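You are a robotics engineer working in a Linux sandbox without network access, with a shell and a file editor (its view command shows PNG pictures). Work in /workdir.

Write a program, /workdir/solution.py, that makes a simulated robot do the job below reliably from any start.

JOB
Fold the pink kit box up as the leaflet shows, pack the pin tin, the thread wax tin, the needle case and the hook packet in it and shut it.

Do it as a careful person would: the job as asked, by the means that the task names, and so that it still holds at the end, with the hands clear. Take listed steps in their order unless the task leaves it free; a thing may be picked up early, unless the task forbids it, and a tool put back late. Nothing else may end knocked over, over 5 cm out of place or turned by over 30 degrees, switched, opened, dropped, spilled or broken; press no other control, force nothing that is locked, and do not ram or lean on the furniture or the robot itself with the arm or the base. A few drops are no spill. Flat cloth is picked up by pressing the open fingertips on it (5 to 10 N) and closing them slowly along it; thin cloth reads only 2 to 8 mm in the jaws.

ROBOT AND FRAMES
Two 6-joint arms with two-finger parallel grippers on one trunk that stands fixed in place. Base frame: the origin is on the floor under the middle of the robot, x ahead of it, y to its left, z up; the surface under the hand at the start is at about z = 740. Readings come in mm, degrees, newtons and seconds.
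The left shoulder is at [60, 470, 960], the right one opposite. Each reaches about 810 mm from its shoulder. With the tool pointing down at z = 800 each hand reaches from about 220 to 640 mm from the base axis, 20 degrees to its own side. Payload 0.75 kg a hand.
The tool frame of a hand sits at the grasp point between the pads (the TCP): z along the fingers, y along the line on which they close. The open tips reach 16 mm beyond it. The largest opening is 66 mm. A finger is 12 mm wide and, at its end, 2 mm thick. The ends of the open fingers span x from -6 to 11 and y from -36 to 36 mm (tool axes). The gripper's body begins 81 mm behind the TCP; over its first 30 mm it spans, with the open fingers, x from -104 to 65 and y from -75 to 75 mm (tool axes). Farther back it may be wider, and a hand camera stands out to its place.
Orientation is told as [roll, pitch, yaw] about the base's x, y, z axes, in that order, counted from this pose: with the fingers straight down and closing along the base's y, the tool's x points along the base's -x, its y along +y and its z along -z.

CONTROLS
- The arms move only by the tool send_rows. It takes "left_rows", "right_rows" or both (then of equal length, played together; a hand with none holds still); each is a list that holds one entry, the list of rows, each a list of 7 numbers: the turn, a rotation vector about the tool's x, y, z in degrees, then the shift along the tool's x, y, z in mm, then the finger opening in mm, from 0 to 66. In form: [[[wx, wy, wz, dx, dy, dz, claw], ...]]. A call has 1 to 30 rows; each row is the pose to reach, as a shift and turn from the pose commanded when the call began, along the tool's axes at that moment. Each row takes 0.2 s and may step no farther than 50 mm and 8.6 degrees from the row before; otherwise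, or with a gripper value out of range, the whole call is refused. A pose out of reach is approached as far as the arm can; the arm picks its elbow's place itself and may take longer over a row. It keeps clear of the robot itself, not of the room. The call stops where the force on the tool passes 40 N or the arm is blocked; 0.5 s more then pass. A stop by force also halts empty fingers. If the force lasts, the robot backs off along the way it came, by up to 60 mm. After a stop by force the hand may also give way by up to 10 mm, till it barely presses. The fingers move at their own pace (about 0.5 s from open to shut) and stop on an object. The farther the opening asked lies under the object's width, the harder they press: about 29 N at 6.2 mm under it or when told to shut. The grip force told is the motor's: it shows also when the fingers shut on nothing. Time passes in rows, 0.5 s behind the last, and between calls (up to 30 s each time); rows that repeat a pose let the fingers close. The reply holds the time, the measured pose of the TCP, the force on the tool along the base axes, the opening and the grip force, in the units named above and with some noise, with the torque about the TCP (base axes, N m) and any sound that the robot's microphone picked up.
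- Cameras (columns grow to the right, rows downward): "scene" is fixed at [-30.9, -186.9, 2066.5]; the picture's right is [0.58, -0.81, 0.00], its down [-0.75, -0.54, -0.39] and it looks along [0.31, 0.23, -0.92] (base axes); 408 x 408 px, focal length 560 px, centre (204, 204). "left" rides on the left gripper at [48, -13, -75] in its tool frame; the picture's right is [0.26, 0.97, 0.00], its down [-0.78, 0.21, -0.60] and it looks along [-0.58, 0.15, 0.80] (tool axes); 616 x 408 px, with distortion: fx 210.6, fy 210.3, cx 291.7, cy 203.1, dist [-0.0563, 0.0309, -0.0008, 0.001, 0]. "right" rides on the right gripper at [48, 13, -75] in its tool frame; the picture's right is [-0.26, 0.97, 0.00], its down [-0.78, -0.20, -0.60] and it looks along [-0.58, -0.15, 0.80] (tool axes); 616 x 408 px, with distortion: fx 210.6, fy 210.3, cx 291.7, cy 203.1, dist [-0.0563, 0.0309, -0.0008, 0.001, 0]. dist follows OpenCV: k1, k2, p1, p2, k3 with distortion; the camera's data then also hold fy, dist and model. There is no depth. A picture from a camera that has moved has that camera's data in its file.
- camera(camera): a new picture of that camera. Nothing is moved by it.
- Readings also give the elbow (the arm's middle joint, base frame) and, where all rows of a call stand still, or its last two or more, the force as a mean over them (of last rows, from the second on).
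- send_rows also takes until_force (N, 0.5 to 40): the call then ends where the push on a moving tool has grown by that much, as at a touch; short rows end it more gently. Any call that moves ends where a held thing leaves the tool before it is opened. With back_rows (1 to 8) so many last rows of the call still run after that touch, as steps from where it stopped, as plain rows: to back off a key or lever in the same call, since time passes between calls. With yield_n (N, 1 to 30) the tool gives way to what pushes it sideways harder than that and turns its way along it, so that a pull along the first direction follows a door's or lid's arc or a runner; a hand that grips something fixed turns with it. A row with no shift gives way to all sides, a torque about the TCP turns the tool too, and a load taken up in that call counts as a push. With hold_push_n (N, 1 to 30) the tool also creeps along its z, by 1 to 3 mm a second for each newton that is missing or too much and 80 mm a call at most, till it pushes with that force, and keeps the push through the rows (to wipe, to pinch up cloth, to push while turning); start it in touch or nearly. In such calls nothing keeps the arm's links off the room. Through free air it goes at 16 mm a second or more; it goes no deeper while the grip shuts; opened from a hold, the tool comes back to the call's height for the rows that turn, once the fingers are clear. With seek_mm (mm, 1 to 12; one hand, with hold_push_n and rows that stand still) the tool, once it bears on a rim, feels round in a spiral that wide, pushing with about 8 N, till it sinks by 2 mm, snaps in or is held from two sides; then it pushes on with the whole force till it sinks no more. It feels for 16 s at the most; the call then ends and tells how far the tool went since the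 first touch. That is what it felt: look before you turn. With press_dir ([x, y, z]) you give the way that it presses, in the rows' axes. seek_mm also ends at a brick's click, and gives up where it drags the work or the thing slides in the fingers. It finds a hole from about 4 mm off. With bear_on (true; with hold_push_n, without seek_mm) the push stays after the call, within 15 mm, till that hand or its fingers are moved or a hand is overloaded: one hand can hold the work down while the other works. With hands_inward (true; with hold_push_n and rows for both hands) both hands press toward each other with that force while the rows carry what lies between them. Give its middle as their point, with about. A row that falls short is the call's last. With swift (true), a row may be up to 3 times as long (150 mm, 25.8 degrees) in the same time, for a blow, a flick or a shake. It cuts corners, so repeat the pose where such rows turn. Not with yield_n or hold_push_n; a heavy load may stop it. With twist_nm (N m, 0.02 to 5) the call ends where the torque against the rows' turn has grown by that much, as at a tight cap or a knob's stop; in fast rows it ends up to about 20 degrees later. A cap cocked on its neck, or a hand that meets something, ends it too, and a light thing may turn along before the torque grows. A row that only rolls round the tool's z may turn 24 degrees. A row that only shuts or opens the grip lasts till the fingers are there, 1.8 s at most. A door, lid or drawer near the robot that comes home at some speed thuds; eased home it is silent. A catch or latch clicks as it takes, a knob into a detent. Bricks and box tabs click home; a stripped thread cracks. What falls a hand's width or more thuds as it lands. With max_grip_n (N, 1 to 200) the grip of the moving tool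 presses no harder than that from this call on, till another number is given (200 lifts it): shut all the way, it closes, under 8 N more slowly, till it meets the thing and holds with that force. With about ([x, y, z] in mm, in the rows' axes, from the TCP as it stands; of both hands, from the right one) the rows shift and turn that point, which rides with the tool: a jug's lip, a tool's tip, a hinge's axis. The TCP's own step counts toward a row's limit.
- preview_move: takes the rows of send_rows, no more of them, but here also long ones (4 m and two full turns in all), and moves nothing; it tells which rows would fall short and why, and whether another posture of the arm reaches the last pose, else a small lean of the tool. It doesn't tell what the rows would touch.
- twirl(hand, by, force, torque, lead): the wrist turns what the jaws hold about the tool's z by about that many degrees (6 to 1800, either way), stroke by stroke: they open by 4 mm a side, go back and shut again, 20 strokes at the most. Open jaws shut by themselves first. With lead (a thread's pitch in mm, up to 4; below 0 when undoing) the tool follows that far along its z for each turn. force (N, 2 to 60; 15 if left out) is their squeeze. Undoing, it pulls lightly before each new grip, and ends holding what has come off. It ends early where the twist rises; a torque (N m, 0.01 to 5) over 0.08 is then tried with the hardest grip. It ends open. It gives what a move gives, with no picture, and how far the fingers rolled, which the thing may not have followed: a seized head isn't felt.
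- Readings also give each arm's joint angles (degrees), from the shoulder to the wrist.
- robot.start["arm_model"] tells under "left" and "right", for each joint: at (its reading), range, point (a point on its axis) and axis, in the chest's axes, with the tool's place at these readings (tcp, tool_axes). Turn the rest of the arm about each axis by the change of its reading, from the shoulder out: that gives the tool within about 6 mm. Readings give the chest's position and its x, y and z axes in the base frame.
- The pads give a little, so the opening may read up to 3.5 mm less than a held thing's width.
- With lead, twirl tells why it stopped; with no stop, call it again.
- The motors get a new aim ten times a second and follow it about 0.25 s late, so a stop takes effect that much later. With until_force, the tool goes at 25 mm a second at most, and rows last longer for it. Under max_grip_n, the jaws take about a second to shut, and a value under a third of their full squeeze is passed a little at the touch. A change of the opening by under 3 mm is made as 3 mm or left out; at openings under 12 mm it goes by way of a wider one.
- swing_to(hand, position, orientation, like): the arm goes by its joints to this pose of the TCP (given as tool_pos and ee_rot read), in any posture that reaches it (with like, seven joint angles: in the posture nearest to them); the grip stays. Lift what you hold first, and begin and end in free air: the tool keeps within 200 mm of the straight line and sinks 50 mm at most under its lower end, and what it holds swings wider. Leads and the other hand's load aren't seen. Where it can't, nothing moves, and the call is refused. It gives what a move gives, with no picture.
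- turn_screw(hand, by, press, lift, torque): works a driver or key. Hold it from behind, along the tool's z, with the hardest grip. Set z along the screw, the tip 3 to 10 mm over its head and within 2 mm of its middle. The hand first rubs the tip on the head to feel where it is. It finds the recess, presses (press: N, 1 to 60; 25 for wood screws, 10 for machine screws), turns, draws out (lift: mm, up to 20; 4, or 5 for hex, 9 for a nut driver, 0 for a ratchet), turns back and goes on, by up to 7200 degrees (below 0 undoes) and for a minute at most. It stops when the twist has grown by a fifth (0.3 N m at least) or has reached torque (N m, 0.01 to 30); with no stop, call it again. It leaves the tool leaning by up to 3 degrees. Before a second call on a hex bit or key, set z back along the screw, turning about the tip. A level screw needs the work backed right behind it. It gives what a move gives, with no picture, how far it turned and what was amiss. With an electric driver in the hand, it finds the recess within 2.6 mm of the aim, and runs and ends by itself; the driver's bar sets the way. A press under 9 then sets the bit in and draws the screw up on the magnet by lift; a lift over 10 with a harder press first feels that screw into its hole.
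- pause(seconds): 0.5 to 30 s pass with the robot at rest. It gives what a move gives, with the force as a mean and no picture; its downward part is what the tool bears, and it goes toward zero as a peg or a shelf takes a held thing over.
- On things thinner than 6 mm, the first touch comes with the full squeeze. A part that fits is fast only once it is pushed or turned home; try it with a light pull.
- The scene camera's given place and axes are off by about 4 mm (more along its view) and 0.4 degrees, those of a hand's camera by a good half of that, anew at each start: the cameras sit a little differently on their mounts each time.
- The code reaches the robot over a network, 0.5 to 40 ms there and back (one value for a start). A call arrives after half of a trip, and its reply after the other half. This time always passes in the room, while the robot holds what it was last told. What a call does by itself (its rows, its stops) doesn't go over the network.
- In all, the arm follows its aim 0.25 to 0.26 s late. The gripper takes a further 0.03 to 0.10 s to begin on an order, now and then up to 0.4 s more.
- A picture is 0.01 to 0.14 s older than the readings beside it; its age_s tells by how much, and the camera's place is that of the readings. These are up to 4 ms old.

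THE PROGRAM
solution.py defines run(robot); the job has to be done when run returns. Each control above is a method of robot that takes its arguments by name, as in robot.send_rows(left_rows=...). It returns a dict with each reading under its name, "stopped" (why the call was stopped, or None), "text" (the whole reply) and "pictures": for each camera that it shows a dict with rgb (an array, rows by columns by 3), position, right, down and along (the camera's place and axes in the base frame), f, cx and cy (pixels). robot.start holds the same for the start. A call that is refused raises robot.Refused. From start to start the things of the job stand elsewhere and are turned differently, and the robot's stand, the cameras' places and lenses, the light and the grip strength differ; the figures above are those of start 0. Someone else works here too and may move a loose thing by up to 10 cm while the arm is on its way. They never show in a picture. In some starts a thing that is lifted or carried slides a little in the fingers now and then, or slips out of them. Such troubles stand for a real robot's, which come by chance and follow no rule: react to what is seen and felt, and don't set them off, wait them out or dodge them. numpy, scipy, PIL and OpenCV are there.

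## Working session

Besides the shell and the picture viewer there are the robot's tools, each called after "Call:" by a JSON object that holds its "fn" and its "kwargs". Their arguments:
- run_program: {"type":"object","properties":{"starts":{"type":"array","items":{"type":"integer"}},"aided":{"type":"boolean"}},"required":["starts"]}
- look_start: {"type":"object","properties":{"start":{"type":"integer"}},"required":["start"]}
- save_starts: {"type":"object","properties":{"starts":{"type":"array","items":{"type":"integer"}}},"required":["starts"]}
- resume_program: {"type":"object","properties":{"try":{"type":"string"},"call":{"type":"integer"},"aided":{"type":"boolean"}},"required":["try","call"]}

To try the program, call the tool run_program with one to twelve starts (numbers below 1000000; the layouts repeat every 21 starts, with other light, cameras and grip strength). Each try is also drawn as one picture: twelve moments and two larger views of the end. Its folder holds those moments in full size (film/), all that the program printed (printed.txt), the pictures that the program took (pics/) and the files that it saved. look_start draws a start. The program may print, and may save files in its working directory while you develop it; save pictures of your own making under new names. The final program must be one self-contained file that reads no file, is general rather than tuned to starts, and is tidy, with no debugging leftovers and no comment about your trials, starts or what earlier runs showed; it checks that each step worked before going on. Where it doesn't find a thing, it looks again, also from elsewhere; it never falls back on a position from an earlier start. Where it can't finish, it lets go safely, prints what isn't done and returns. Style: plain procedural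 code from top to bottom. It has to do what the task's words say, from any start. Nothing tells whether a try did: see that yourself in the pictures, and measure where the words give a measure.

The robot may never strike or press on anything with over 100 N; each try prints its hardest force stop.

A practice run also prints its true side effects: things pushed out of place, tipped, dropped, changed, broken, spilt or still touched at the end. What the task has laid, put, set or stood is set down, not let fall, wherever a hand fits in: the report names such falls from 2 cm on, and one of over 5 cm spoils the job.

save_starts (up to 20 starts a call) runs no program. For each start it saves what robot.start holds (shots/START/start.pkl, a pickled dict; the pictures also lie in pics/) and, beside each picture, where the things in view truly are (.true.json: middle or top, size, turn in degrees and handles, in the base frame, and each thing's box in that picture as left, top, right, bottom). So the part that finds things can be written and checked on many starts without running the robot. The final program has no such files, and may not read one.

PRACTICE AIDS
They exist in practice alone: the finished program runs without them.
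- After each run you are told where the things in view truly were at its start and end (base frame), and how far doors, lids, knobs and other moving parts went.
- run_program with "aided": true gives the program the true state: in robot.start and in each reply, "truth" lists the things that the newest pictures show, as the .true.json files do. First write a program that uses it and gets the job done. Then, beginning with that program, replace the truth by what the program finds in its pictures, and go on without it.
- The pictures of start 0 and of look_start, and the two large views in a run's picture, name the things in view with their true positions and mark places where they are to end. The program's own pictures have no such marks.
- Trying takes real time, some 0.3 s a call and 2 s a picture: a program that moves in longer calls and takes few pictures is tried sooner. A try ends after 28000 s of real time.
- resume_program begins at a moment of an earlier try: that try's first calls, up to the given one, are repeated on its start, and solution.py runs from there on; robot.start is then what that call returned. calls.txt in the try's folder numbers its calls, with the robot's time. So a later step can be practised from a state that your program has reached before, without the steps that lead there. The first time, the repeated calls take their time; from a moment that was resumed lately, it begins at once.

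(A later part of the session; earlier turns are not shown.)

```bash
cd /workdir && cat src/b_vision.py
```

```text
# ---------------------------------------------------------------- pictures

def camera_given(picture):
    axes = np.stack([picture["right"], picture["down"], picture["along"]], 1)
    return np.array(picture["position"], float), Rotation.from_matrix(axes).as_matrix()


def lens(picture):
    K = np.array([[picture["f"], 0, picture["cx"] - 0.5], [0, picture.get("fy", picture["f"]), picture["cy"] - 0.5],
                  [0, 0, 1]])
    return K, np.array(picture.get("dist", np.zeros(5)), float)


def undistort(picture, pixels):
    """Pixels as points of the ideal image plane, one unit before the camera."""
    if len(pixels) == 0:
        return np.zeros((0, 2))
    pixels = np.array(pixels, float).reshape(-1, 1, 2)
    return cv2.undistortPointsIter(pixels, *lens(picture), None, None, (3, 15, 1e-4)).reshape(-1, 2)


def colours(picture):
    """The smoothed picture and its log ratios red/green and blue/green, balanced on the cutting mat."""
    image = cv2.GaussianBlur(picture["rgb"].astype(np.float32), (0, 0), 0.9) + 2
    red, blue = np.log(image[..., 0] / image[..., 1]), np.log(image[..., 2] / image[..., 1])
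    mat = (red < -0.25) & (red > -0.65) & (blue < -0.1) & (blue > -0.45) & (image[..., 1] > 50)
    if mat.sum() > 1500:
        red, blue = red - np.median(red[mat]) - 0.44, blue - np.median(blue[mat]) - 0.23
    return image, red, blue


def card_and_mat(image, red, blue):
    card = (red > 0.14) & (red < 0.6) & (blue > -0.12) & (blue < 0.13) & (image[..., 0] > 70)
    return card, (red < -0.17) & (blue < -0.08) & (image[..., 1] > 35)


def find_edges(picture, layer, least, bright, dark):
    """Edges of a layer between two masks, on the ideal image plane, with normals toward the dark side."""
    gx, gy = (cv2.Sobel(layer, cv2.CV_32F, *d) / 8 for d in ((1, 0), (0, 1)))
    strength = np.hypot(gx, gy)
    rows, cols = (i + 4 for i in np.nonzero(strength[4:-4, 4:-4] > least))
    pixels, peak = np.stack([cols, rows], 1).astype(float), strength[rows, cols]
    normals = -np.stack([gx[rows, cols], gy[rows, cols]], 1) / peak[:, None]

    def beside(values, step, order=0):
        return map_coordinates(values, (pixels + step * normals).T[::-1], order=order, mode="nearest")

    before, after = beside(strength, -1, 1), beside(strength, 1, 1)
    keep = (peak > before) & (peak >= after) & beside(bright, -2.5) & beside(dark, 2.5)
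    shift = 0.5 * (before - after) / np.minimum(before - 2 * peak + after, -1e-6)
    pixels, normals = (pixels + shift[:, None] * normals)[keep], normals[keep]
    points = undistort(picture, pixels)
    along = undistort(picture, pixels + normals[:, ::-1] * [-1, 1]) - points
    return points, along[:, ::-1] * [1, -1] / np.linalg.norm(along, axis=1, keepdims=True)


def find_flutes(picture, image, red, blue):
    """The pale flutes that show in the card's cut edges, on the ideal image plane."""
    green, card = image[..., 1], card_and_mat(image, red, blue)[0].astype(np.uint8)
    peaks = (green == cv2.dilate(green, np.ones((3, 3)))) & (cv2.morphologyEx(green, cv2.MORPH_OPEN, np.ones((11, 11))) < 0.8 * green)
    pale = (abs(red) < 0.11) & (blue > -0.3) & (blue < 0.06) & (green > 70)
    return undistort(picture, np.argwhere(peaks & pale & (cv2.dilate(card, np.ones((11, 11))) > 0))[:, ::-1])


def robot_parts(image):
    return (image.max(2) < 110) & (np.ptp(image, axis=2) < 22)


# ---------------------------------------------------------------- the estimate
# One Gaussian estimate holds the box's pose, its crease angles, and the errors of the arms and cameras.

def state_slots():
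    sizes = {"box": 6, "creases": len(NAMES), "scene": 6}
    for hand in HANDS:
        sizes.update({(hand, "offset"): 6, (hand, "play"): 6, (hand, "mount"): 6, (hand, "sag"): 2})
    ends = np.cumsum(list(sizes.values()))
    return {name: np.arange(end - n, end) for (name, n), end in zip(sizes.items(), ends)}, ends[-1]


SLOT, STATE_SIZE = state_slots()
PLACE = SLOT["box"][[0, 1, 5]]
Fit = namedtuple("Fit", "mean cov base worth share")
FLUTE_WORTH = 5
PLAY = vec(0.3, 0.15, 0.2, 0.3, 0.3, 0.35)


def begin_estimate(start):
    spread = np.zeros(STATE_SIZE)
    spread[SLOT["box"]] = [30, 30, 0.1, 0.03, 0.03, 8]
    spread[SLOT["creases"]] = 0.1
    spread[SLOT["scene"]] = [4, 4, 7, 0.4, 0.4, 0.4]
    for hand in HANDS:
        spread[SLOT[hand, "offset"]] = [1.5, 1.5, 1.5, 3, 3, 3]
        spread[SLOT[hand, "play"]] = PLAY
        spread[SLOT[hand, "mount"]] = [2, 2, 3.5, 0.3, 0.3, 0.3]
        spread[SLOT[hand, "sag"]] = 0.7
        p, R = read_pose(start, hand)
        o, C = camera_given(start["pictures"][hand])
        state["mount", hand] = (o - p) @ R, R.T @ C
    state["mean"], state["cov"], state["base"] = np.zeros(STATE_SIZE), np.diag(spread ** 2), "floor"
    state["things"], state["packed"], state["fallen"] = {}, set(), set()


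def read_pose(reply, hand):
    R = Rotation.from_euler("xyz", reply[hand + "_ee_rot"], degrees=True).as_matrix()
    return np.array(reply[hand + "_tool_pos"], float), R @ np.diag([-1.0, 1.0, -1.0])


def reset(slots, mean, spread):
    """Forget what is known of some entries of the estimate."""
    state["cov"][slots, :] = state["cov"][:, slots] = 0
    state["mean"][slots], state["cov"][slots, slots] = mean, np.square(spread)


def loosen(slots, spread):
    state["cov"][slots, slots] += np.square(spread)


def joint_error(hand, q, x):
    """True minus read joint angles."""
    error = x[SLOT[hand, "offset"]] + x[SLOT[hand, "play"]]
    error[1:3] += x[SLOT[hand, "sag"]] * (np.sin(np.radians([q[1] + 11, q[1] + q[2]])) - 0.8)
    return error


def true_from_read(hand, p, R, x=None):
    q = inverse(hand, p, R)
    return forward(hand, q + joint_error(hand, q, state["mean"] if x is None else x))


def box_pose(x=None):
    box = (state["mean"] if x is None else x)[SLOT["box"]]
    return box[:3] + UP * TABLE, turn([box[3], box[4], 0]) @ rot_z(box[5])


def box_place():
    return state["mean"][PLACE]


def angle(name):
    return state["mean"][SLOT["creases"][INDEX[name]]]


def creases(changed=()):
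    """All crease angles, some of them changed."""
    angles = state["mean"][SLOT["creases"]].copy()
    for name, value in dict(changed).items():
        angles[INDEX[name]] = value
    return angles


def camera_pose(view, x=None):
    """Where the camera of a view truly was."""
    x = state["mean"] if x is None else x
    if view["camera"] == "scene":
        (o, C), error = camera_given(view["picture"]), x[SLOT["scene"]]
        return o + error[:3], turn(error[3:]) @ C
    hand = view["camera"]
    (p, R), (o, C), error = true_from_read(hand, *view["read"], x), state["mount", hand], x[SLOT[hand, "mount"]]
    return p + R @ (o + error[:3]), R @ turn(error[3:]) @ C


def camera_in_box(view, x):
    (o, C), (b, B) = camera_pose(view, x), box_pose(x)
    return (o - b) @ B, B.T @ C


def camera_jacobian(view, x):
    """How the camera's place and axes in the box frame change with the estimate."""
    camera = view["camera"]
    own = [SLOT["scene"]] if camera == "scene" else [SLOT[camera, part] for part in ("offset", "mount", "sag")]
    o, C = camera_in_box(view, x)
    J = np.zeros((6, STATE_SIZE))
    for i in np.concatenate([SLOT["box"], *own]):
        o1, C1 = camera_in_box(view, x + 0.01 * (np.arange(STATE_SIZE) == i))
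        W = C1 @ C.T
        J[:, i] = np.r_[o1 - o, W[2, 1], W[0, 2], W[1, 0]] / 0.01
    if camera != "scene":
        J[:, SLOT[camera, "play"]] = J[:, SLOT[camera, "offset"]]
    return J


def model_edges(frames, o, C, f, cut):
    """The box's outline, or the middles of its cut edges, as a camera sees them:
    panels, points in the box frame, image points and outward normals."""
    R, t = frames[0][EDGE_PANEL], frames[1][EDGE_PANEL]
    eye = np.einsum("nij,ni->nj", R, o - t) - EDGE_POINT
    rim_seen = eye[:, 0] * EDGE_TANGENT[:, 1] - eye[:, 1] * EDGE_TANGENT[:, 0] > 0
    flat = EDGE_POINT + np.outer(np.sign(eye[:, 2]) * np.where(rim_seen, -1, 1), UP * CARD / 2 * (not cut))
    points = np.einsum("nij,nj->ni", R, flat) + t
    seen, tangent = (points - o) @ C, np.einsum("nij,nj->ni", R, EDGE_TANGENT) @ C
    image = seen[:, :2] / np.maximum(seen[:, 2:], 1)
    along = tangent[:, :2] - image * tangent[:, 2:]
    normals = along[:, ::-1] * [-1, 1] * np.sign(eye[:, 2:]) / (np.linalg.norm(along, axis=1, keepdims=True) + 1e-9)
    k = np.nonzero((seen[:, 2] > 20) & (abs(image) < 2.2).all(1) & (rim_seen & CUT_EDGE | (not cut)))[0]
    depth = cast(frames, o, np.c_[image[k] + normals[k] * 1.5 / f * (not cut), np.ones(len(k))] @ C.T)
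    k = k[depth > seen[k, 2] - 4 if cut else np.isinf(depth)]
    return EDGE_PANEL[k], points[k], image[k], normals[k]


def edge_residuals(view, x, reach):
    """Match the view's edges and flutes to the model: residuals (pixels), their Jacobian, and what each counts."""
    frames, (o, C), f = panel_frames(x[SLOT["creases"]]), camera_in_box(view, x), view["picture"]["f"]
    matches = [(np.zeros(0, int), np.zeros((0, 3)), np.zeros((0, 2)), np.zeros((0, 2)), np.zeros((0, 2)), np.zeros(0))]
    for cut, (seen, facing) in enumerate((view["edges"], (view["flutes"], 0 * view["flutes"]))):
        panel, points, image, normals = model_edges(frames, o, C, f, cut)
        if len(panel) and len(seen):
            gap, j = cKDTree(np.c_[image * f, normals * reach * (not cut)]).query(np.c_[seen * f, facing * reach])
            matches.append((panel[j], points[j], image[j], normals[j] / (1 + cut), seen, (gap < reach) * FLUTE_WORTH ** cut))
    panel, points, image, normals, seen, counts = map(np.concatenate, zip(*matches))
    gradient = np.c_[normals, -(normals * image).sum(1)] @ C.T * f / ((points - o) @ C[:, 2:])
    J = np.c_[-gradient, np.cross(gradient, points - o)] @ camera_jacobian(view, x)
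    for i in range(1, len(NAMES)):
        _, crease, way, _ = PANELS[NAMES[i]]
        axis, pivot = frames[0][i] @ vec(way[1], -way[0], 0), frames[0][i] @ vec(*crease, 0) + frames[1][i]
        moved = MOVED_BY[panel, i] - MOVED_BY[INDEX[state["base"]], i]
        J[:, SLOT["creases"][i]] = np.radians(np.cross(points - pivot, gradient) @ axis) * moved
    return ((image - seen) * normals).sum(1) * f, J, counts


def fit_view(view, prior=None, cov=None):
    """The estimate, or a guess in its place, as one view would change it."""
    prior, information = state["mean"] if prior is None else prior, np.linalg.inv(state["cov"] if cov is None else cov)
    x = prior.copy()
    for scale in (16, 10, 6, 4, 2.5, 1.5, 1, 1):
        residual, J, counts = edge_residuals(view, x, 3 * scale + 6)
        weight = counts / (1 + (residual / scale) ** 2) ** 2 / (10 * scale ** 2)
        H = information + J.T @ (J * weight[:, None])
        x -= np.linalg.solve(H, J.T @ (weight * residual) + information @ (x - prior))
    matched = counts[abs(residual) < 1.5]
    return Fit(x, np.linalg.inv(H), state["base"], matched.sum(), ((matched == 1).sum() + 40) / (len(view["edges"][0]) + 40))


def other_guesses():
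    """The estimate with a crease that was just worked at other angles, or with the box shifted."""
    mean, cov = state["mean"], state["cov"]
    spread = np.sqrt(np.diag(cov))
    for i in SLOT["creases"][spread[SLOT["creases"]] > 4]:
        yield from ((np.where(np.arange(STATE_SIZE) == i, bend, mean), cov) for bend in (2, 30, 60, 90) if abs(bend - mean[i]) > 12)
    wide = cov.copy()
    wide[PLACE, PLACE] += [64, 64, 9]
    yield mean, wide
    for i in PLACE:
        yield from ((mean + shift * wide[i] / np.sqrt(wide[i, i]), wide) for shift in (-2, 2))


def best_fit(view):
    """The fit of the estimate to a view, unless another guess explains clearly more."""
    fit = fit_view(view)
    for guess in other_guesses():
        if fit.worth > 0.92 * len(view["edges"][0]) + FLUTE_WORTH * len(view["flutes"]) - 10:
            break
        rival = fit_view(view, *guess)
        if rival.worth > 1.04 * fit.worth + 12:
            fit = rival
    return fit


def card_is_missing(view, x):
    """Whether the mat shows in much of the picture's area in which an estimate has card."""
    mat = card_and_mat(*view["colours"])[1]
    rows, cols = (grid.ravel() for grid in np.mgrid[:mat.shape[0]:10, :mat.shape[1]:10])
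    o, C = camera_in_box(view, x)
    rays = np.c_[undistort(view["picture"], np.c_[cols, rows]), np.ones(len(rows))] @ C.T
    covered = np.isfinite(cast(panel_frames(x[SLOT["creases"]]), o, rays))
    return mat[rows, cols][covered].sum() > 10 + covered.sum() / 4


def adopt(fit):
    state["mean"], state["cov"], state["base"] = fit[:3]


def fit_fingers(hand, picture, claw):
    """Learn where a hand's camera sits from the outline of the fingertips; tells whether they were made out."""
    image = colours(picture)[0]
    dark = robot_parts(image)
    edge, edge_normal = find_edges(picture, image.mean(2), 5, ~dark, dark)
    corners = np.array([(-9.7, 2.2, -6), (-2, 0, 16), (7.5, 0, 16), (7.5, 3.2, 16), (12.1, 12.2, -6)]) + [0, claw / 2, 0]
    lines = [(s, corners[i] * [1, s, 1], corners[i + 1] * [1, s, 1]) for s in (-1, 1) for i in (0, 1, 3)]
    points = np.vstack([np.linspace(a, b, 24)[2:-2] for _, a, b in lines])
    tangents = np.repeat([s * (b - a) for s, a, b in lines], 20, 0)
    (o, C), slots, f = state["mount", hand], SLOT[hand, "mount"], picture["f"]
    prior, information, x = state["mean"], np.linalg.inv(state["cov"]), state["mean"].copy()
    for scale in (8, 5, 3, 2, 1, 1):
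        eye, axes = o + x[slots[:3]], turn(x[slots[3:]]) @ C
        seen, tangent = (points - eye) @ axes, tangents @ axes
        image = seen[:, :2] / seen[:, 2:]
        normals = (tangent[:, :2] - image * tangent[:, 2:])[:, ::-1] * [-1, 1]
        normals /= np.linalg.norm(normals, axis=1, keepdims=True)
        gap, j = cKDTree(np.c_[edge * f, edge_normal * 25]).query(np.c_[image * f, normals * 25])
        residual = ((image - edge[j]) * normals).sum(1) * f
        gradient = np.c_[normals, -(normals * image).sum(1)] @ axes.T * f / seen[:, 2:]
        J = np.zeros((len(points), STATE_SIZE))
        J[:, slots] = np.c_[-gradient, np.radians(np.cross(gradient, points - eye))]
        weight = (gap < 3 * scale + 3) / (1 + (residual / scale) ** 2) ** 2 / (3 * scale ** 2)
        H = information + J.T @ (J * weight[:, None])
        x -= np.linalg.solve(H, J.T @ (weight * residual) + information @ (x - prior))
    found = ((gap < 5) & (abs(residual) < 1)).reshape(6, -1).mean(1).min() > 0.4
    if found:
        state["mean"], state["cov"] = x, np.linalg.inv(H)
    return found


def make_view(camera, picture, reply):
    layers = colours(picture)
    return {"camera": camera, "picture": picture, "colours": layers,
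            "edges": find_edges(picture, layers[0][..., 0], 5, *card_and_mat(*layers)), "flutes": find_flutes(picture, *layers),
            "read": None if camera == "scene" else read_pose(reply, camera)}


def pixels_of(view, points):
    """Where points of the base frame lie in a view's picture; those behind the camera or far aside, outside it."""
    o, C = camera_pose(view)
    seen = (np.reshape(points, (-1, 3)) - o) @ C
    pixels = cv2.projectPoints(seen, np.zeros(3), np.zeros(3), *lens(view["picture"]))[0].reshape(-1, 2)
    pixels[(seen[:, 2] < 5) | (abs(seen[:, :2]).max(1) > 2.2 * seen[:, 2])] = -99
    return pixels


def on_plane(view, layer, xs, ys, z):
    """A layer of a picture as it lies on a level plane; rows go along x and columns along y."""
    grid = np.stack(np.meshgrid(xs, ys, [z], indexing="ij"), -1)
    return cv2.remap(layer.astype(np.float32), pixels_of(view, grid).astype(np.float32).reshape(len(xs), -1, 2), None,
                     cv2.INTER_LINEAR)


def box_candidates(view, yaws, cell=6):
    """Places (x, y, yaw) at which the card, folded as it is, covers most of the pink in a view; the best first."""
    card, hidden = card_and_mat(*view["colours"])[0], robot_parts(view["colours"][0])
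    xs, ys = np.arange(-120, 960, cell), np.arange(-840, 780, cell)
    pink = on_plane(view, np.where(card, 1, np.where(hidden, 0, -1)), xs, ys, TABLE)
    eye, cloud, found = camera_pose(view)[0] - box_pose()[0], card_cloud(creases()), []
    for yaw in yaws:
        points = cloud @ rot_z(yaw).T
        cells = np.round((points[:, :2] - np.outer(points[:, 2] / eye[2], eye[:2])) / cell).astype(int)
        shadow = np.zeros(np.ptp(cells, axis=0) + 1, np.float32)
        shadow[tuple((cells - cells.min(0)).T)] = 1
        cover = cv2.matchTemplate(pink, cv2.morphologyEx(shadow, cv2.MORPH_CLOSE, np.ones((3, 3))), cv2.TM_CCORR)
        corner = np.unravel_index(cover.argmax(), cover.shape) - cells.min(0)
        found.append((cover.max(), vec(xs[0] + corner[0] * cell, ys[0] + corner[1] * cell, yaw)))
    return [place for _, place in sorted(found, key=lambda entry: -entry[0])]


def box_is_near(place, spread):
    reset(PLACE, place, [spread, spread, spread / 2])


def find_box(view, yaws):
    """Search a whole view for the box, which may lie on its floor or its lid once the back wall is folded;
    tells whether a place was found that explains the card's edges."""
    before, fits = Fit(state["mean"].copy(), state["cov"].copy(), state["base"], 0, 0), []
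    for state["base"] in ("floor", "back") if state["clicks"] else ("floor",):
        places = []
        for place in box_candidates(view, yaws)[:5]:
            box_is_near(place, 12)
            places.append(fit_view(view))
        box_is_near(max(places, key=lambda fit: fit.worth).mean[PLACE], 8)
        fits += [*places, best_fit(view)]
    fit = max(fits, key=lambda fit: fit.worth)
    found = fit.share > 0.75 and fit.worth > 100
    adopt(fit if found else before)
    say("find_box", view["camera"], found, fit.base, [(round(f.worth), round(f.share, 2)) for f in fits[5::6]], len(view["edges"][0]), est_line(), "TRUE", truth_line())
    return found


# ---------------------------------------------------------------- the notions
# Each is known by its colour and outline; its place is the middle of its foot and its turn.

Thing = namedtuple("Thing", "length width height red blue brightness")
BOARD = "notions board"
THINGS = {
    BOARD: Thing(240, 160, 8, (-0.06, 0.16), (-0.42, -0.19), 70),
    "pin tin": Thing(50, 50, 18, (-2, -0.36), (-0.12, 0.2), 50),
    "thread wax tin": Thing(44, 44, 18, (-0.08, 0.26), (-2, -0.56), 60),
    "needle case": Thing(85, 28, 18, (0.02, 0.7), (0.2, 2), 25),
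    "hook packet": Thing(65, 40, 18, (-0.1, 0.17), (-0.19, 0.1), 125)}
NOTIONS = list(THINGS)[1:]


def footprint(name, yaw):
    length, width = THINGS[name][:2]
    if length == width:
        return np.array([(rot_z(deg) @ vec(length / 2, 0, 0))[:2] for deg in range(0, 360, 10)])
    return np.array([(1, 1), (-1, 1), (-1, -1), (1, -1)]) * [length / 2, width / 2] @ rot_z(yaw)[:2, :2].T


def lies_within(point, centre, yaw, length, width):
    return (abs((point - centre) @ rot_z(yaw))[:2] < [length / 2, width / 2]).all()


def support_at(point):
    """The height of what a thing stands on."""
    if lies_within(point, box_pose()[0], box_place()[2], 193, 143):
        return TABLE + CARD
    on_board = BOARD in state["things"] and lies_within(point, *state["things"][BOARD], *THINGS[BOARD][:2])
    return TABLE + THINGS[BOARD].height * on_board


def match_thing(view, name, near, reach, yaws, cell):
    """How well (up to 2) a thing's top stands out at its best place within reach of a point, and that place."""
    thing, (image, red, blue) = THINGS[name], view["colours"]
    own = ((thing.red[0] < red) & (red < thing.red[1]) & (thing.blue[0] < blue) & (blue < thing.blue[1])
           & (image[..., 1] > thing.brightness))
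    half = int((np.hypot(thing.length, thing.width) / 2 + 26) / cell)
    xs, ys = (near[i] + cell * np.arange(-(reach[i] // cell) - half, reach[i] // cell + half + 1) for i in (0, 1))
    layer = on_plane(view, np.where(own, 1, np.where(robot_parts(image), 0, -1)), xs, ys, near[2] + thing.height)
    layer = cv2.morphologyEx(layer, cv2.MORPH_CLOSE, np.ones((9 // cell,) * 2))
    eye, found = camera_pose(view)[0] - near, []

    def filled(points):
        hull = cv2.convexHull(np.round((points[:, ::-1] / cell + half) * 16).astype(np.int32))
        return cv2.fillConvexPoly(np.zeros((2 * half + 1,) * 2, np.float32), hull, 1, shift=4)

    for yaw in yaws if thing.length > thing.width else [0]:
        outline = footprint(name, yaw)
        top, whole = filled(outline), filled(np.vstack([outline, outline + eye[:2] * thing.height / eye[2]]))
        ring = cv2.dilate(whole, np.ones((1 + 2 * (7 // cell),) * 2)) - whole
        score = cv2.matchTemplate(layer, top / top.sum() - ring / ring.sum(), cv2.TM_CCORR)
        score[np.ix_(xs[half:-half] > LEAFLET_FOOT[0] - 15, abs(ys[half:-half]) < LEAFLET_HALF)] = -1
        i, j = np.unravel_index(score.argmax(), score.shape)
        found.append((score[i, j], vec(xs[i + half], ys[j + half], near[2]), yaw))
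    return max(found, key=lambda entry: entry[0])


def find_things(view, *names):
    """Search the table in a view for some things, and note their places; tells whether all were seen."""
    seen = 0
    for name in names:
        _, point, yaw = match_thing(view, name, vec(410, 0, TABLE + 4), (225, 450), range(0, 180, 6), 3)
        point[2] = TABLE if name == BOARD else support_at(point)
        score, point, yaw = match_thing(view, name, point, (14, 14), yaw + np.arange(-7.5, 8, 1.5), 1)
        say("thing", name, round(score, 2), point, yaw, "TRUE", TRUTH.get(name, {}).get("centre"), TRUTH.get(name, {}).get("yaw"))
        if score > (0.85 if name == BOARD else 1.3):
            state["things"][name], seen = (point, yaw), seen + 1
    return seen == len(names)


def thing_cloud(name):
    """Points that cover a thing's top."""
    point, yaw = state["things"][name]
    outline = footprint(name, yaw)
    rim = np.vstack([np.linspace(a, b, 2 + int(np.linalg.norm(b - a) / 6)) for a, b in zip(outline, np.roll(outline, 1, 0))])
    points = np.vstack([rim * share for share in np.linspace(1, 0.2, 5)])
    return np.c_[points, np.full(len(points), THINGS[name].height)] + point
```

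```bash
cd /workdir && cat src/c_motion.py
```

```text
# ---------------------------------------------------------------- moving
# The joints are springs with friction: each is led by its friction's width in the way it is going,
# and aimed beyond its place by as much as makes the fingertips push with the force that is wanted.

FRICTION = vec(0.12, 0.88, 0.38, 0.2, 0.27, 0.2)
STIFFNESS = vec(145, 210, 320, 35, 80, 8)
Pose = namedtuple("Pose", "p R claw force", defaults=(np.zeros(3),))


def begin(robot):
    state.clear()
    state.update(robot=robot, reply=robot.start, clicks=0, inset=0, pressed=set(), chosen=None, failed=[])
    for hand in HANDS:
        restart_command(hand)
        state["claw", hand] = float(np.clip(robot.start[hand + "_gripper_width"], 0, 66))
    begin_estimate(robot.start)


def read_joints(hand):
    return inverse(hand, *read_pose(state["reply"], hand))


def restart_command(hand):
    state["command", hand] = read_pose(state["reply"], hand)
    state["aim", hand], state["force", hand] = read_joints(hand), np.zeros(3)
    state["lead", hand], state["bias", hand], state["hold", hand] = np.zeros(6), np.zeros(6), None
    state["strained", hand] = False


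def hand_pose(hand):
    """Where the hand truly is."""
    return Pose(*true_from_read(hand, *read_pose(state["reply"], hand)), state["reply"][hand + "_gripper_width"])


def aimed_pose(hand):
    """Where the hand was last sent."""
    return Pose(*true_from_read(hand, *forward(hand, state["aim", hand])), state["claw", hand], state["force", hand])


def force_felt(hand):
    return np.linalg.norm(state["reply"][hand + "_contact_force"])


def height_over_aim(hand):
    return hand_pose(hand).p[2] - aimed_pose(hand).p[2]


def joints_for(hand, pose):
    """The joint readings at which the hand truly has this pose."""
    q = inverse(hand, pose.p, pose.R)
    return q - joint_error(hand, q - joint_error(hand, q, state["mean"]), state["mean"])


def give(hand, q, force):
    """By how many degrees each joint gives while the fingertips push with this force."""
    if not force.any():
        return np.zeros(6)
    tips = [p + R @ TIP for p, R in (forward(hand, q + step) for step in np.vstack([np.zeros(6), np.eye(6) / 100]))]
    return np.degrees(np.degrees((tips[1:] - tips[0]) @ force / 10) / STIFFNESS)


def between(a, b, step, degrees):
    """Evenly spaced poses from a (left out) to b."""
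    swing = rotvec(a.R.T @ b.R)
    n = int(np.ceil(max(1e-6, np.linalg.norm(b.p - a.p) / step, np.linalg.norm(swing) / degrees,
                        np.linalg.norm(b.force - a.force) / 4)))
    return [Pose(a.p + (b.p - a.p) * k, a.R @ turn(swing * k), a.claw + (b.claw - a.claw) * k,
                 a.force + (b.force - a.force) * k) for k in np.arange(1, n + 1) / n]


def send(tracks, onward=False, **options):
    """Play tracks of (joint readings, opening, force) for one hand or both.

    Onward, the joints are led the way of their places alone, however the force changes meanwhile."""
    rows = {hand: [Pose(*state["command", hand], state["claw", hand])] for hand in tracks}
    last = {hand: state["aim", hand] + give(hand, state["aim", hand], state["force", hand]) for hand in tracks}
    for k in range(max(map(len, tracks.values()))):
        steps = {}
        for hand, track in tracks.items():
            q, claw, force = track[min(k, len(track) - 1)]
            going = q - state["aim", hand]
            state["aim", hand], state["claw", hand], state["force", hand] = q, float(np.clip(claw, 0, 66)), force
            state["strained", hand] |= force.any()
            q = q + give(hand, q, force)
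            going, last[hand] = going if onward else q - last[hand], q
            state["lead", hand] = np.clip(state["lead", hand] + 12 * going, -FRICTION, FRICTION)
            target = Pose(*forward(hand, q + state["lead", hand] - state["bias", hand]), state["claw", hand])
            steps[hand] = between(rows[hand][-1], target, 48, 8.4)
        for hand, poses in steps.items():
            rows[hand] += poses + poses[-1:] * (max(map(len, steps.values())) - len(poses))
    for hand in tracks:
        reset(SLOT[hand, "play"], 0, PLAY)
    play({hand: rows[hand][1:] for hand in tracks}, options)


def play(rows, options):
    """Send rows of read poses; card that merely slides out from between open fingers does not end the move."""
    while any(rows.values()):
        arguments, done = {}, 30
        for hand in rows:
            (p, R), part = state["command", hand], rows[hand][:done]
            arguments[hand + "_rows"] = [[np.r_[rotvec(R.T @ row.R), (row.p - p) @ R, np.clip(row.claw, 0, 66)].tolist()
                                          for row in part]]
            state["command", hand] = part[-1][:2]
        reply = state["reply"] = state["robot"].send_rows(**arguments, **options)
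        state["clicks"] += "".join(re.findall(r"heard.*", reply["text"])).count("click")
        slid = re.search(r"row (\d+).*left the tool", reply["stopped"] or "")
        short = re.search(r"out of reach.*?row (\d+)", reply["text"])
        if slid and len(rows) == 1 and part[int(slid[1]) - 1].claw > 3:
            done = int(slid[1])
            state["command", hand] = read_pose(reply, hand)
            rows[hand][done:done] = between(Pose(*state["command", hand], part[done - 1].claw), part[done - 1], 48, 8.4)
        elif reply["stopped"] or short:
            for hand in {*rows, *re.findall(r"(left|right) hand", reply["stopped"] or "")}:
                restart_command(hand)
                state["strained", hand] = True
                if not reply["stopped"]:
                    state["command", hand] = rows[hand][int(short[1]) - 1][:2]
            raise Mishap(reply["stopped"] or "the arm fell short")
        rows = {hand: rows[hand][done:] for hand in rows}


def renew_command(hand):
    """Rows count from the arm's last command, which may creep under strain: state it anew, in free air."""
    p, R = state["command", hand]
    orientation = Rotation.from_matrix(R @ np.diag([-1.0, 1.0, -1.0])).as_euler("xyz", degrees=True)
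    with suppress(state["robot"].Refused):
        state["reply"] = state["robot"].swing_to(hand=hand, position=p.tolist(), orientation=orientation.tolist(),
                                                 like=state["reply"][hand + "_joint angles"])
        state["strained", hand] = False


def line_track(hand, poses, step, degrees=4):
    last, track = aimed_pose(hand), []
    for pose in poses:
        track += [(joints_for(hand, at), at.claw, at.force) for at in between(last, pose, step, degrees)]
        last = pose
    return track


def move(hand, *poses, step=10, degrees=4, **options):
    """Move along straight lines."""
    send({hand: line_track(hand, poses, step, degrees)}, **options)


def glide(hand, *poses):
    """Move along straight lines through free air, and learn by how much the arm ends off its aim."""
    move(hand, *poses)
    state["bias", hand] += 0.8 * (read_joints(hand) - state["aim", hand])


def joint_path(hand, poses):
    """Poses along a way that is straight in the joints between the given ones."""
    path = []
    for a, b in zip(poses, poses[1:]):
        q0, q1 = inverse(hand, a.p, a.R), inverse(hand, b.p, b.R)
        rough = [forward(hand, q0 + (q1 - q0) * k / 6) for k in range(7)]
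        n = 1 + int(sum(max(np.linalg.norm(v[0] - u[0]) / 30, np.linalg.norm(rotvec(u[1].T @ v[1])) / 7)
                        for u, v in zip(rough, rough[1:])))
        path += [Pose(*forward(hand, q0 + (q1 - q0) * k), a.claw + (b.claw - a.claw) * k) for k in np.arange(1, n + 1) / n]
    return path


def swing(hand, *poses):
    """Move through free air, ending gently."""
    path = joint_path(hand, [aimed_pose(hand), *poses])
    path[-1:] = between(([aimed_pose(hand)] + path)[-2], path[-1], 10, 3)
    send({hand: [(joints_for(hand, pose), pose.claw, pose.force) for pose in path]})
    state["bias", hand] += 0.5 * (read_joints(hand) - state["aim", hand])


def set_claw(hand, claw, limit=200):
    send({hand: [(state["aim", hand], claw, state["force", hand])] * 2}, max_grip_n=limit)


def take_view(camera):
    return make_view(camera, state["robot"].camera(camera=camera)["pictures"][camera], state["reply"])


def look(camera):
    """Take a picture and bring the estimate up to date with it."""
    view = take_view(camera)
    view["fit"] = best_fit(view)
    if view["fit"].share < 0.62 or card_is_missing(view, view["fit"].mean):
        raise Mishap("the box does not look as expected")
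    adopt(view["fit"])
    return view


# ---------------------------------------------------------------- finding room

def other(hand):
    return HANDS[hand == "left"]


def leaning(spin, lean, toward):
    """Tool axes: the fingers down, turned by spin, then tipped by lean so that they point toward a heading."""
    return turn(rot_z(toward) @ vec(0, -lean, 0)) @ rot_z(spin) @ np.diag([-1.0, 1.0, -1.0])


def parked(hand):
    return Pose(vec(270, 370 * SIDE[hand], 1010), leaning(0, 0, 0), 66)


def room_from_platform(balls):
    c, r = balls
    return (np.hypot(np.maximum(c[:, 0] - PLATFORM_EDGE, 0), np.maximum(c[:, 2] - PLATFORM_TOP, 0)) - r).min()


def room_around(hand, pose, balls):
    """Clearance from the leaflet, of all but the fingers from the table, and from the robot's platform,
    which the arm also avoids with its command."""
    (c, r), room = balls, room_from_platform(balls)
    if room < 50 + 3 * np.linalg.norm(pose.force):
        q = joints_for(hand, pose)
        room = min(room, room_from_platform(hand_balls(hand, *forward(hand, q + give(hand, q, pose.force)), pose.claw)))
    leaflet = np.maximum((c - LEAFLET_FOOT) @ LEAFLET_FACE, abs(c[:, 1]) - LEAFLET_HALF) - r
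    return min(room, leaflet.min(), (c[:, 2] - r)[FINGERS:].min() - TABLE)


def card_tree(shapes, without=()):
    """A search tree over the raised card at some sets of crease angles, and over the things around it."""
    b, B = box_pose()
    cloud = np.vstack([card_cloud(angles, [name for name in without if name in INDEX]) for angles in shapes])
    things = [thing_cloud(name) for name in state["things"] if name not in without]
    return cKDTree(np.vstack([cloud[cloud[:, 2] > 6] @ B.T + b, -100 * UP, *things]))


def room_from_card(balls, tree, first=0):
    return (tree.query(balls[0][first:])[0] - balls[1][first:]).min()


def free_way(hand, pose):
    """The most direct way to a pose on which a hand has room, if there is one."""
    start, tree = aimed_pose(hand)._replace(force=np.zeros(3)), card_tree([creases()])
    rest = hand_balls(other(hand), *hand_pose(other(hand))[:3])

    def room(at):
        balls = hand_balls(hand, *at[:3])
        low = (balls[0][:, 2] - balls[1]).min() - TABLE
        return min(room_around(hand, at, balls), gap_between(balls, rest) - 8, room_from_card(balls, tree), low,
                   4 * joint_margin(hand, at.p, at.R) + 25)

    def via(at, rise, out):
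        return at._replace(p=at.p + UP * rise + unit((shoulder(hand) - at.p) * [1, 1, 0]) * out)

    ways = [[pose]] + [[via(start, *shift), via(pose, *shift), pose] for shift in (
        (40, 0), (80, 0), (50, 60), (120, 30), (110, 110), (200, 60))]
    ways += [[via(start, *shift), parked(hand), via(pose, *shift), pose] for shift in ((60, 20), (150, 40))]
    enough, widest = min(18, room(start) - 1, room(pose) - 1), (-np.inf, None)
    for way in ways:
        widest = max(widest, (min(map(room, joint_path(hand, [start, *way]))), way), key=lambda entry: entry[0])
        if widest[0] >= enough:
            break
    return widest[1] if widest[0] >= min(enough, 0) else None


def travel(hand, pose):
    """Bring a hand through free air to a pose."""
    if state["strained", hand]:
        renew_command(hand)
    way = free_way(hand, pose)
    if way is None:
        raise Mishap(f"the {hand} hand finds no free way")
    swing(hand, *way)


def park(*hands):
    away = [hand for hand in hands or HANDS if np.linalg.norm(aimed_pose(hand).p - parked(hand).p) > 15]
    if len(away) == 2 and free_way(away[0], parked(away[0])) is None:
        away.reverse()
    for hand in away:
        travel(hand, parked(hand))
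```

```bash
cd /workdir && cat dev/mk.py dev/final.py; ls runs | tail -60 | tr '\n' ' '; for d in runs/105_* runs/099_*; do echo "== $d"; grep -E "pack the|\] (above|down|shut) |^thing (pin|thread|needle|hook)|MISHAP.*(finger|slip|left)|in hand" $d/dbg.txt | sed -n '/pack the pin/,$p' | cut -c1-150 | grep -A7 "pack the pin" | head -9; done | head -150
```

```text
"""usage: mk.py [run step [last]] [+extra.py] -> solution.py"""
import sys,glob,base64,zlib,pickle
a=[x for x in sys.argv[1:] if x[0]!='+']; extra=[x[1:] for x in sys.argv[1:] if x[0]=='+']
s=''.join(open(f).read() for f in sorted(glob.glob('src/?_*.py')))+open('src/dbg.py').read()
if len(a)>1:
    d=sorted(glob.glob(f'runs/{a[0]}*'))[-1]; tag,_,first=a[1].partition(':')
    st,n=pickle.load(open(f'{d}/cp_{tag}.pkl','rb'));st['reply']={k:v for k,v in st['reply'].items() if k not in('pictures','truth')}
    s+='RECOVER=%r\n'%('_' in tag);s+='BLOB=%r\nFIRST=%d\n'%(base64.b64encode(zlib.compress(pickle.dumps((st,n)))),int(first or tag[:2]));print('resume',d,'at call',n)
    if len(a)>2: s+='LAST[0]=%s\n'%a[2]
else: s+='BLOB=None\n'+('LAST[0]=%s\n'%a[0] if a else '')
open('solution.py','w').write(s+''.join(open(f).read() for f in extra)); compile(open('solution.py').read(),'s','exec')
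"""src/*.py without the logging calls -> solution.py (or the given path)"""
import ast,glob,sys,re,builtins
src=''.join(open(f).read() for f in sorted(glob.glob('/workdir/src/?_*.py')))
DEV={'say','tell','peek','checkpoint'}
isdev=lambda n:isinstance(n,ast.Expr) and isinstance(n.value,ast.Call) and getattr(n.value.func,'id','') in DEV
lines=src.split('\n'); byline={}
for n in ast.walk(ast.parse(src)):
    if isinstance(n,ast.stmt) and not hasattr(n,'body'): byline.setdefault(n.lineno,[]).append(n)
for no,ns in byline.items():
    if any(map(isdev,ns)):
        ns.sort(key=lambda n:n.col_offset); keep=[ast.get_source_segment(src,n) for n in ns if not isdev(n)]
        for k in range(no,max(n.end_lineno for n in ns)): lines[k]=None
        lines[no-1]='\n'.join(' '*ns[0].col_offset+k for k in keep) if keep else None
out='\n'.join(l for l in lines if l is not None)
tree=ast.parse(out)
names=[n for n in ast.walk(tree) if isinstance(n,ast.Name)]
loaded={n.id for n in names if isinstance(n.ctx,ast.Load)}
top=set()
for n in tree.body:
    if isinstance(n,(ast.FunctionDef,ast.ClassDef)): top.add(n.name)
    elif isinstance(n,(ast.Import,ast.ImportFrom)): top|={(a.asname or a.name) for a in n.names}
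    else: top|={m.id for m in ast.walk(n) if isinstance(m,ast.Name) and isinstance(m.ctx,ast.Store)}
print('unused top:',sorted(top-loaded-{'run'}))
for f in tree.body:
    if isinstance(f,ast.FunctionDef):
        L={n.id for n in ast.walk(f) if isinstance(n,ast.Name) and isinstance(n.ctx,ast.Load)}
        S={n.id for n in ast.walk(f) if isinstance(n,ast.Name) and isinstance(n.ctx,ast.Store)}|{n.arg for n in ast.walk(f) if isinstance(n,ast.arg)}|{n.name for n in ast.walk(f) if isinstance(n,(ast.ExceptHandler,ast.FunctionDef)) and n.name and n is not f}
        if S-L-{'_'}: print('unused in',f.name,S-L-{'_'})
        if L-S-top-set(dir(builtins)): print('UNDEFINED in',f.name,L-S-top-set(dir(builtins)))
print(len(out.split('\n')),'lines; over 130:',sum(len(l)>130 for l in out.split('\n')))
open(sys.argv[1] if len(sys.argv)>1 else '/workdir/solution.py','w').write(out)
097_start2102 097_start2103 097_start2104 097_start2107 097_start46 097_start55 098_start2106 098_start55 098_start63 098_start65 098_start69 098_start77 098_start88 098_start94 099_start2110 099_start2111 099_start2112 099_start2113 099_start2114 099_start2115 099_start2116 099_start2117 099_start2118 099_start2119 099_start2120 099_start2123 100_start2116 101_start2116 102_start2116 103_start2116 104_start2116 105_start2121 105_start2122 105_start2124 105_start2125 105_start2126 105_start2127 105_start2128 105_start2129 105_start2130 105_start2137 106_start2125 107_start2130 108_start2130 109_start2125 110_start2131 110_start2132 110_start2133 110_start2134 110_start2135 110_start2136 110_start2138 110_start2139 110_start2140 110_start2141 111_start2133 112_start2134 113_start2131 114_start2133 115_start2141 == runs/105_start2121
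===== pack the pin tin 0
thing pin tin 1.86 [515. 339. 748.] 0 TRUE None None
[525] above l tip[-337.7 -25.1 37.1] err[0.2 1.4 0.1] F5 w63.9 g0.0
[526] down l tip[-337.3 -27.3 13.1] err[0.6 -0.6 0.2] F4 w63.9 g0.0
[528] shut l tip[-336.6 -26.7 12.2] err[1.3 -0.1 -0.8] F4 w49.0 g9.2
in hand 1.5903589 [2.2 0.1 0.]
[533] down l tip[-32.4 -27.3 5.9] err[-1.3 -1. -1.8] F9 w49.0 g9.6
thing pin tin 1.64 [363. 74. 742.8] 0 TRUE None None
DONE pack the pin tin EST [367.7 33.8 -120.4] front=89 rim=87 inner=93 back=40 flap=70 ssi-=92 fea-=90 bea-=87 wwi-=96 ssi+=91 fea+=90 bea+=84 wwi+=93
== runs/105_start2122
===== pack the pin tin 0
thing pin tin 1.83 [519. 313. 748.] 0 TRUE None None
[478] above l tip[-317.6 -8.8 36.6] err[0.7 -0.4 -0.3] F6 w64.6 g0.2
[479] down l tip[-318.3 -9.1 12.6] err[-0. -0.7 -0.4] F4 w64.6 g0.1
[481] shut l tip[-319.4 -8.7 11.9] err[-1.1 -0.4 -1.1] F12 w49.0 g11.5
in hand 1.6303772 [0. 0. 0.]
[486] down l tip[-30.9 -24.1 6.8] err[0.1 -0.1 -0.9] F11 w49.0 g10.8
thing pin tin 1.9 [363. 71. 742.8] 0 TRUE None None
DONE pack the pin tin EST [368. 32.6 -119.9] front=89 rim=88 inner=92 back=41 lid=-1 flap=71 ssi-=91 fea-=90 bea-=87 wwi-=95 ssi+=90 fea+=90 bea+=84 w
== runs/105_start2124
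===== pack the pin tin 0
thing pin tin 1.82 [503. 328. 748.] 0 TRUE None None
[493] above l tip[-322.3 -31.5 38.1] err[-0.6 0.7 1.2] F6 w63.8 g0.2
[494] down l tip[-321.2 -32. 13.3] err[0.5 0.2 0.3] F5 w63.8 g0.0
[496] shut l tip[-320.6 -32.5 11.6] err[1.1 -0.2 -1.4] F5 w48.7 g9.8
in hand 1.6298279 [0.9 0.5 0.]
[501] down l tip[-32. -25.7 6.9] err[-0.9 -0.8 -0.7] F8 w48.7 g9.5
thing pin tin 1.9 [364. 73. 742.8] 0 TRUE None None
DONE pack the pin tin EST [367.1 34.8 -120.5] front=89 rim=86 inner=94 back=40 lid=1 flap=70 ssi-=92 fea-=90 bea-=87 wwi-=95 ssi+=92 fea+=90 bea+=86 w
== runs/105_start2125
===== pack the pin tin 0
thing pin tin 1.77 [541. 319. 748.] 0 TRUE None None
[493] above l tip[-333.7 6.1 36.3] err[-0.5 0.3 -0.5] F6 w64.0 g0.1
[494] down l tip[-332.4 5.4 13.2] err[0.6 -0.4 0.2] F6 w64.0 g0.1
[496] shut l tip[-331.2 5.6 12.1] err[1.8 -0.3 -0.8] F11 w48.8 g11.1
in hand 1.5674672 [0.5 -0.9 0.]
[501] down l tip[-30.7 -26.4 6.8] err[0.3 -1.8 -1.] F12 w48.8 g11.0
thing pin tin 1.88 [366. 70. 742.8] 0 TRUE None None
DONE pack the pin tin EST [367.4 35. 239.6] front=89 rim=89 inner=91 back=40 lid=-1 flap=72 ssi-=93 fea-=90 bea-=89 wwi-=95 ssi+=94 fea+=90 bea+=89 ww
== runs/105_start2126
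===== pack the pin tin 0
thing pin tin 1.83 [506. 375. 748.] 0 TRUE None None
[502] above l tip[-364.2 -55.6 37.5] err[-2. -0.8 0.5] F6 w63.9 g0.1
[503] down l tip[-363. -55.5 12.2] err[-0.7 -0.8 -0.7] F4 w63.9 g0.1
[505] shut l tip[-362.3 -55.2 11.4] err[-0. -0.5 -1.5] F11 w49.0 g12.1
in hand 1.6269116 [1.4 -0.4 0.]
[510] down l tip[-30.3 -26.6 6.6] err[0.8 -1.2 -1.2] F12 w49.0 g12.7
thing pin tin 1.71 [363. 75. 742.8] 0 TRUE None None
DONE pack the pin tin EST [369.5 34.9 -120.5] front=88 rim=88 inner=92 back=42 lid=-1 flap=71 ssi-=91 fea-=90 bea-=88 wwi-=96 ssi+=91 fea+=90 bea+=85 
== runs/105_start2127
===== pack the pin tin 0
thing pin tin 1.82 [525. 317. 748.] 0 TRUE None None
[501] above l tip[-322.8 -7.6 36.9] err[-0. -1.6 -0.] F4 w64.2 g0.1
[502] down l tip[-322.5 -5.9 12.7] err[0.4 -0. -0.3] F4 w64.2 g0.1
[504] shut l tip[-321.8 -6.3 10.3] err[1.1 -0.5 -2.7] F9 w48.9 g9.5
in hand 1.6481943 [2.2 0.1 0.]
[509] down l tip[-31.6 -27.9 5.3] err[-0.6 -1.5 -2.4] F7 w49.2 g10.2
thing pin tin 1.89 [362. 74. 742.8] 0 TRUE None None
DONE pack the pin tin EST [367. 35.6 239.8] front=88 rim=91 inner=90 back=41 flap=71 ssi-=92 fea-=90 bea-=89 wwi-=94 ssi+=93 fea+=90 bea+=89 wwi+=94 T
== runs/105_start2128
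===== pack the pin tin 0
thing pin tin 1.84 [521. 324. 748.] 0 TRUE None None
[464] above l tip[-330.6 -13.3 37.2] err[-1.5 -0.2 0.3] F5 w63.9 g0.0
[465] down l tip[-329.5 -14.4 13.4] err[-0.5 -1.2 0.5] F5 w63.9 g0.1
[467] shut l tip[-329.1 -16.2 10.5] err[-0.1 -2.8 -2.5] F4 w48.7 g10.7
in hand 1.3902144 [5.8 -0.1 0.]
[472] down l tip[-30.9 -32.5 5.5] err[0.1 -2.7 -2.3] F7 w48.7 g10.0
thing pin tin 1.41 [360. 73. 742.8] 0 TRUE None None
DONE pack the pin tin EST [366.5 33.1 -120.3] front=89 rim=88 inner=92 back=41 lid=-1 flap=69 ssi-=91 fea-=90 bea-=88 wwi-=94 ssi+=91 fea+=90 bea+=83 
== runs/105_start2129
===== pack the pin tin 0
thing pin tin 1.85 [509. 333. 748.] 0 TRUE None None
[515] above l tip[-329.9 -26.7 37.8] err[-0.6 0.7 0.9] F6 w64.0 g0.1
[516] down l tip[-329.5 -27.3 13.3] err[-0.2 0. 0.4] F6 w64.0 g0.0
[518] shut l tip[-330.1 -28. 11.4] err[-0.8 -0.6 -1.6] F4 w49.1 g9.4
in hand 1.6403967 [0.9 0.5 0.]
[523] down l tip[-31.7 -26. 5.6] err[-0.6 -1.1 -2.1] F8 w49.1 g10.3
thing pin tin 1.9 [361. 73. 742.8] 0 TRUE None None
DONE pack the pin tin EST [368.2 34.1 240.] front=89 rim=90 inner=91 back=40 flap=71 ssi-=92 fea-=90 bea-=87 wwi-=96 ssi+=92 fea+=90 bea+=83 wwi+=97 T
== runs/105_start2130
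===== pack the pin tin 0
thing pin tin 1.88 [523. 369. 748.] 0 TRUE None None
[480] above l tip[-368.9 -34. 38.4] err[-1.6 -0.1 1.5] F5 w64.0 g0.1
[481] down l tip[-368.3 -34.3 12.8] err[-1. -0.4 -0.2] F5 w64.0 g0.1
[483] shut l tip[-367.5 -34. 12.4] err[-0.2 -0.2 -0.6] F8 w49.1 g9.6
in hand 1.3511908 [2.2 0.1 0.]
[488] down l tip[-31.4 -29.4 6.1] err[-0.3 -3.1 -1.6] F8 w49.1 g9.9
thing pin tin 1.34 [363. 71. 742.8] 0 TRUE None None
DONE pack the pin tin EST [368.2 34.9 -120.1] front=88 rim=88 inner=92 back=41 lid=-1 flap=71 ssi-=92 fea-=90 bea-=88 wwi-=94 ssi+=90 fea+=90 bea+=82 
== runs/105_start2137
===== pack the pin tin 0
thing pin tin 1.83 [519. 344. 748.] 0 TRUE None None
[485] above l tip[-343.9 -25.7 36.4] err[-1.8 -0.3 -0.6] F4 w64.2 g0.1
[486] down l tip[-343.7 -25.6 13.6] err[-1.6 -0.1 0.7] F6 w64.2 g0.1
[488] shut l tip[-343.1 -26.9 11.2] err[-0.9 -1.4 -1.7] F6 w48.3 g10.1
in hand 1.649533 [0.9 0.5 0.]
[493] down l tip[-30.4 -25.6 6.6] err[0.6 -0.8 -1.1] F9 w48.3 g10.7
thing pin tin 1.9 [362. 74. 742.8] 0 TRUE None None
DONE pack the pin tin EST [368.5 35.8 -120.3] front=88 rim=86 inner=94 back=40 flap=68 ssi-=92 fea-=90 bea-=88 wwi-=96 ssi+=90 fea+=90 bea+=83 wwi+=93
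== runs/099_start2110
===== pack the pin tin 0
thing pin tin 1.84 [534. 334. 748.] 0 TRUE None None
[553] above l tip[-340.2 -9.3 37.3] err[0.6 -0.8 0.3] F4 w64.4 g0.1
[554] down l tip[-340.7 -8.5 13.] err[0.1 -0. -0.] F4 w64.4 g0.2
[556] shut l tip[-340.5 -8.9 11.8] err[0.3 -0.4 -1.1] F6 w48.8 g9.7
in hand 1.4564079 [0.9 0.5 0.]
[561] down l tip[-32.3 -25.9 7.1] err[-1.2 -1. -0.6] F9 w48.8 g10.1
thing pin tin 1.55 [365. 76. 742.8] 0 TRUE None None
DONE pack the pin tin EST [369.5 35.3 239.6] front=89 rim=86 inner=95 back=40 flap=69 ssi-=90 fea-=90 bea-=86 wwi-=95 ssi+=90 fea+=90 bea+=84 wwi+=96 
== runs/099_start2111
===== pack the pin tin 0
thing pin tin 1.85 [539. 307. 748.] 0 TRUE None None
[538] above l tip[-320.7 12.1 36.1] err[-0.1 1.1 -0.8] F4 w64.2 g0.0
[539] down l tip[-320.4 10.4 12.8] err[0.2 -0.4 -0.1] F4 w64.2 g0.0
[541] shut l tip[-320.4 11. 11.6] err[0.2 0.1 -1.4] F5 w49.0 g10.2
in hand 1.5750617 [1.4 -0.4 0.]
[546] down l tip[-31.6 -27. 6.] err[-0.6 -1.6 -1.8] F7 w49.0 g10.5
thing pin tin 1.87 [363. 75. 742.8] 0 TRUE None None
DONE pack the pin tin EST [368.6 35.3 -120.2] front=89 rim=88 inner=92 back=40 flap=71 ssi-=91 fea-=90 bea-=88 wwi-=95 ssi+=91 fea+=90 bea+=84 wwi+=95
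== runs/099_start2112
===== pack the pin tin 0
thing pin tin 1.79 [532. 314. 748.] 0 TRUE None None
[556] above l tip[-324.3 0. 36.5] err[-1. -1.2 -0.4] F4 w63.8 g0.1
[557] down l tip[-324.3 0.6 11.3] err[-1.1 -0.6 -1.6] F3 w63.8 g0.0
[559] shut l tip[-324.3 -0.3 9.6] err[-1.1 -1.5 -3.3] F8 w48.1 g10.2
in hand 1.529586 [4.5 0.2 0.]
[564] down l tip[-31.7 -30.2 5.5] err[-0.6 -1.7 -2.2] F4 w48.1 g9.1
thing pin tin 1.58 [362. 76. 742.8] 0 TRUE None None
DONE pack the pin tin EST [369.2 34.7 -120.2] front=89 rim=89 inner=91 back=39 flap=70 ssi-=92 fea-=90 bea-=88 wwi-=94 ssi+=91 fea+=90 bea+=84 wwi+=94
== runs/099_start2113
===== pack the pin tin 0
thing pin tin 1.79 [505. 373. 748.] 0 TRUE None None
thing pin tin 1.83 [504. 373. 748.] 0 TRUE None None
[495] above l tip[-361.1 -51.1 39.8] err[-0.4 1.8 2.9] F6 w64.0 g0.2
[496] down l tip[-360.7 -52.9 14.] err[-0. 0.1 1.] F5 w64.0 g0.0
[498] shut l tip[-359.6 -54. 11.4] err[1.1 -1. -1.6] F5 w48.8 g9.5
in hand 1.6089469 [3.1 0.6 0.]
[503] down l tip[-31.8 -29.3 5.8] err[-0.8 -2.2 -2.] F7 w48.8 g9.1
--
== runs/099_start2114
===== pack the pin tin 0
thing pin tin 1.8 [538. 290. 748.] 0 TRUE None None
[536] above l tip[-305.9 19.6 37.7] err[-0.6 1.4 0.8] F6 w66.0 g0.1
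[537] down l tip[-305.6 17.3 12.3] err[-0.5 -0.7 -0.6] F6 w66.0 g0.0
[539] shut l tip[-306.1 17.1 11.2] err[-0.9 -1. -1.7] F6 w48.8 g10.7
in hand 1.6093949 [0.9 0.5 0.]
[544] down l tip[-30.9 -26.2 6.7] err[0.2 -1.3 -1.] F8 w48.8 g10.8
thing pin tin 1.8 [362. 75. 742.8] 0 TRUE None None
DONE pack the pin tin EST [370. 35. 239.7] front=88 rim=85 inner=95 back=41 flap=71 ssi-=92 fea-=90 bea-=88 wwi-=96 ssi+=93 fea+=90 bea+=88 wwi+=94 TR
```

```bash
cd /workdir && python3 - <<'E'
import glob,re,os,collections
import numpy as np
res=collections.defaultdict(list); miss=[]
for d in sorted(glob.glob('runs/*')):
    f=d+'/dbg.txt'
    if not os.path.exists(f) or int(os.path.basename(d)[:3])<70: continue
    name=None
    for l in open(f):
        m=re.match(r'===== (.*) (\d)',l)
        if m: name=m[1][9:] if m[1].startswith('pack') else None
        if not name: continue
        m=re.match(r'in hand (\S+) \[(.*)\]',l)
        if m: res[name].append([float(m[1])]+[float(v) for v in m[2].split()][:2])
        if l.startswith('MISHAP'): miss.append((d,name,l.strip()[:110]))
for n,v in res.items():
    v=np.array(v); print(n,len(v),'x',np.percentile(v[:,1],[0,10,50,90,100]).round(1),'y',np.percentile(v[:,2],[0,50,100]).round(1))
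for m in miss: print(*m)
E
```

```text
pin tin 64 x [-0.9  0.5  2.   4.5  6.7] y [-1.4  0.1  1.1]
thread wax tin 64 x [-3.6 -0.9  1.4  3.1  4.5] y [-1.5  0.1  1.1]
needle case 64 x [-2.2  0.   1.4  3.1  5.3] y [-1.2  0.1  1. ]
hook packet 64 x [-36.  -16.9  -8.2  -0.2   2.4] y [0.3 1.8 3.7]
runs/076_start22 needle case MISHAP the needle case is not in the fingers
runs/083_start65 needle case MISHAP the needle case is not in the fingers
runs/088_start90 thread wax tin MISHAP stopped in row 1 (left hand): the held thing left the tool; the commanded pose is now the measured one
runs/088_start92 thread wax tin MISHAP the thread wax tin is not where it was expected
runs/088_start98 thread wax tin MISHAP the thread wax tin is not where it was expected
runs/099_start2112 thread wax tin MISHAP the thread wax tin is not in the fingers
runs/099_start2112 thread wax tin MISHAP the thread wax tin is not where it was expected
runs/105_start2127 thread wax tin MISHAP stopped in row 6 (left hand): the held thing left the tool; the commanded pose is now the measured one
runs/105_start2127 needle case MISHAP the needle case is not in the fingers
```

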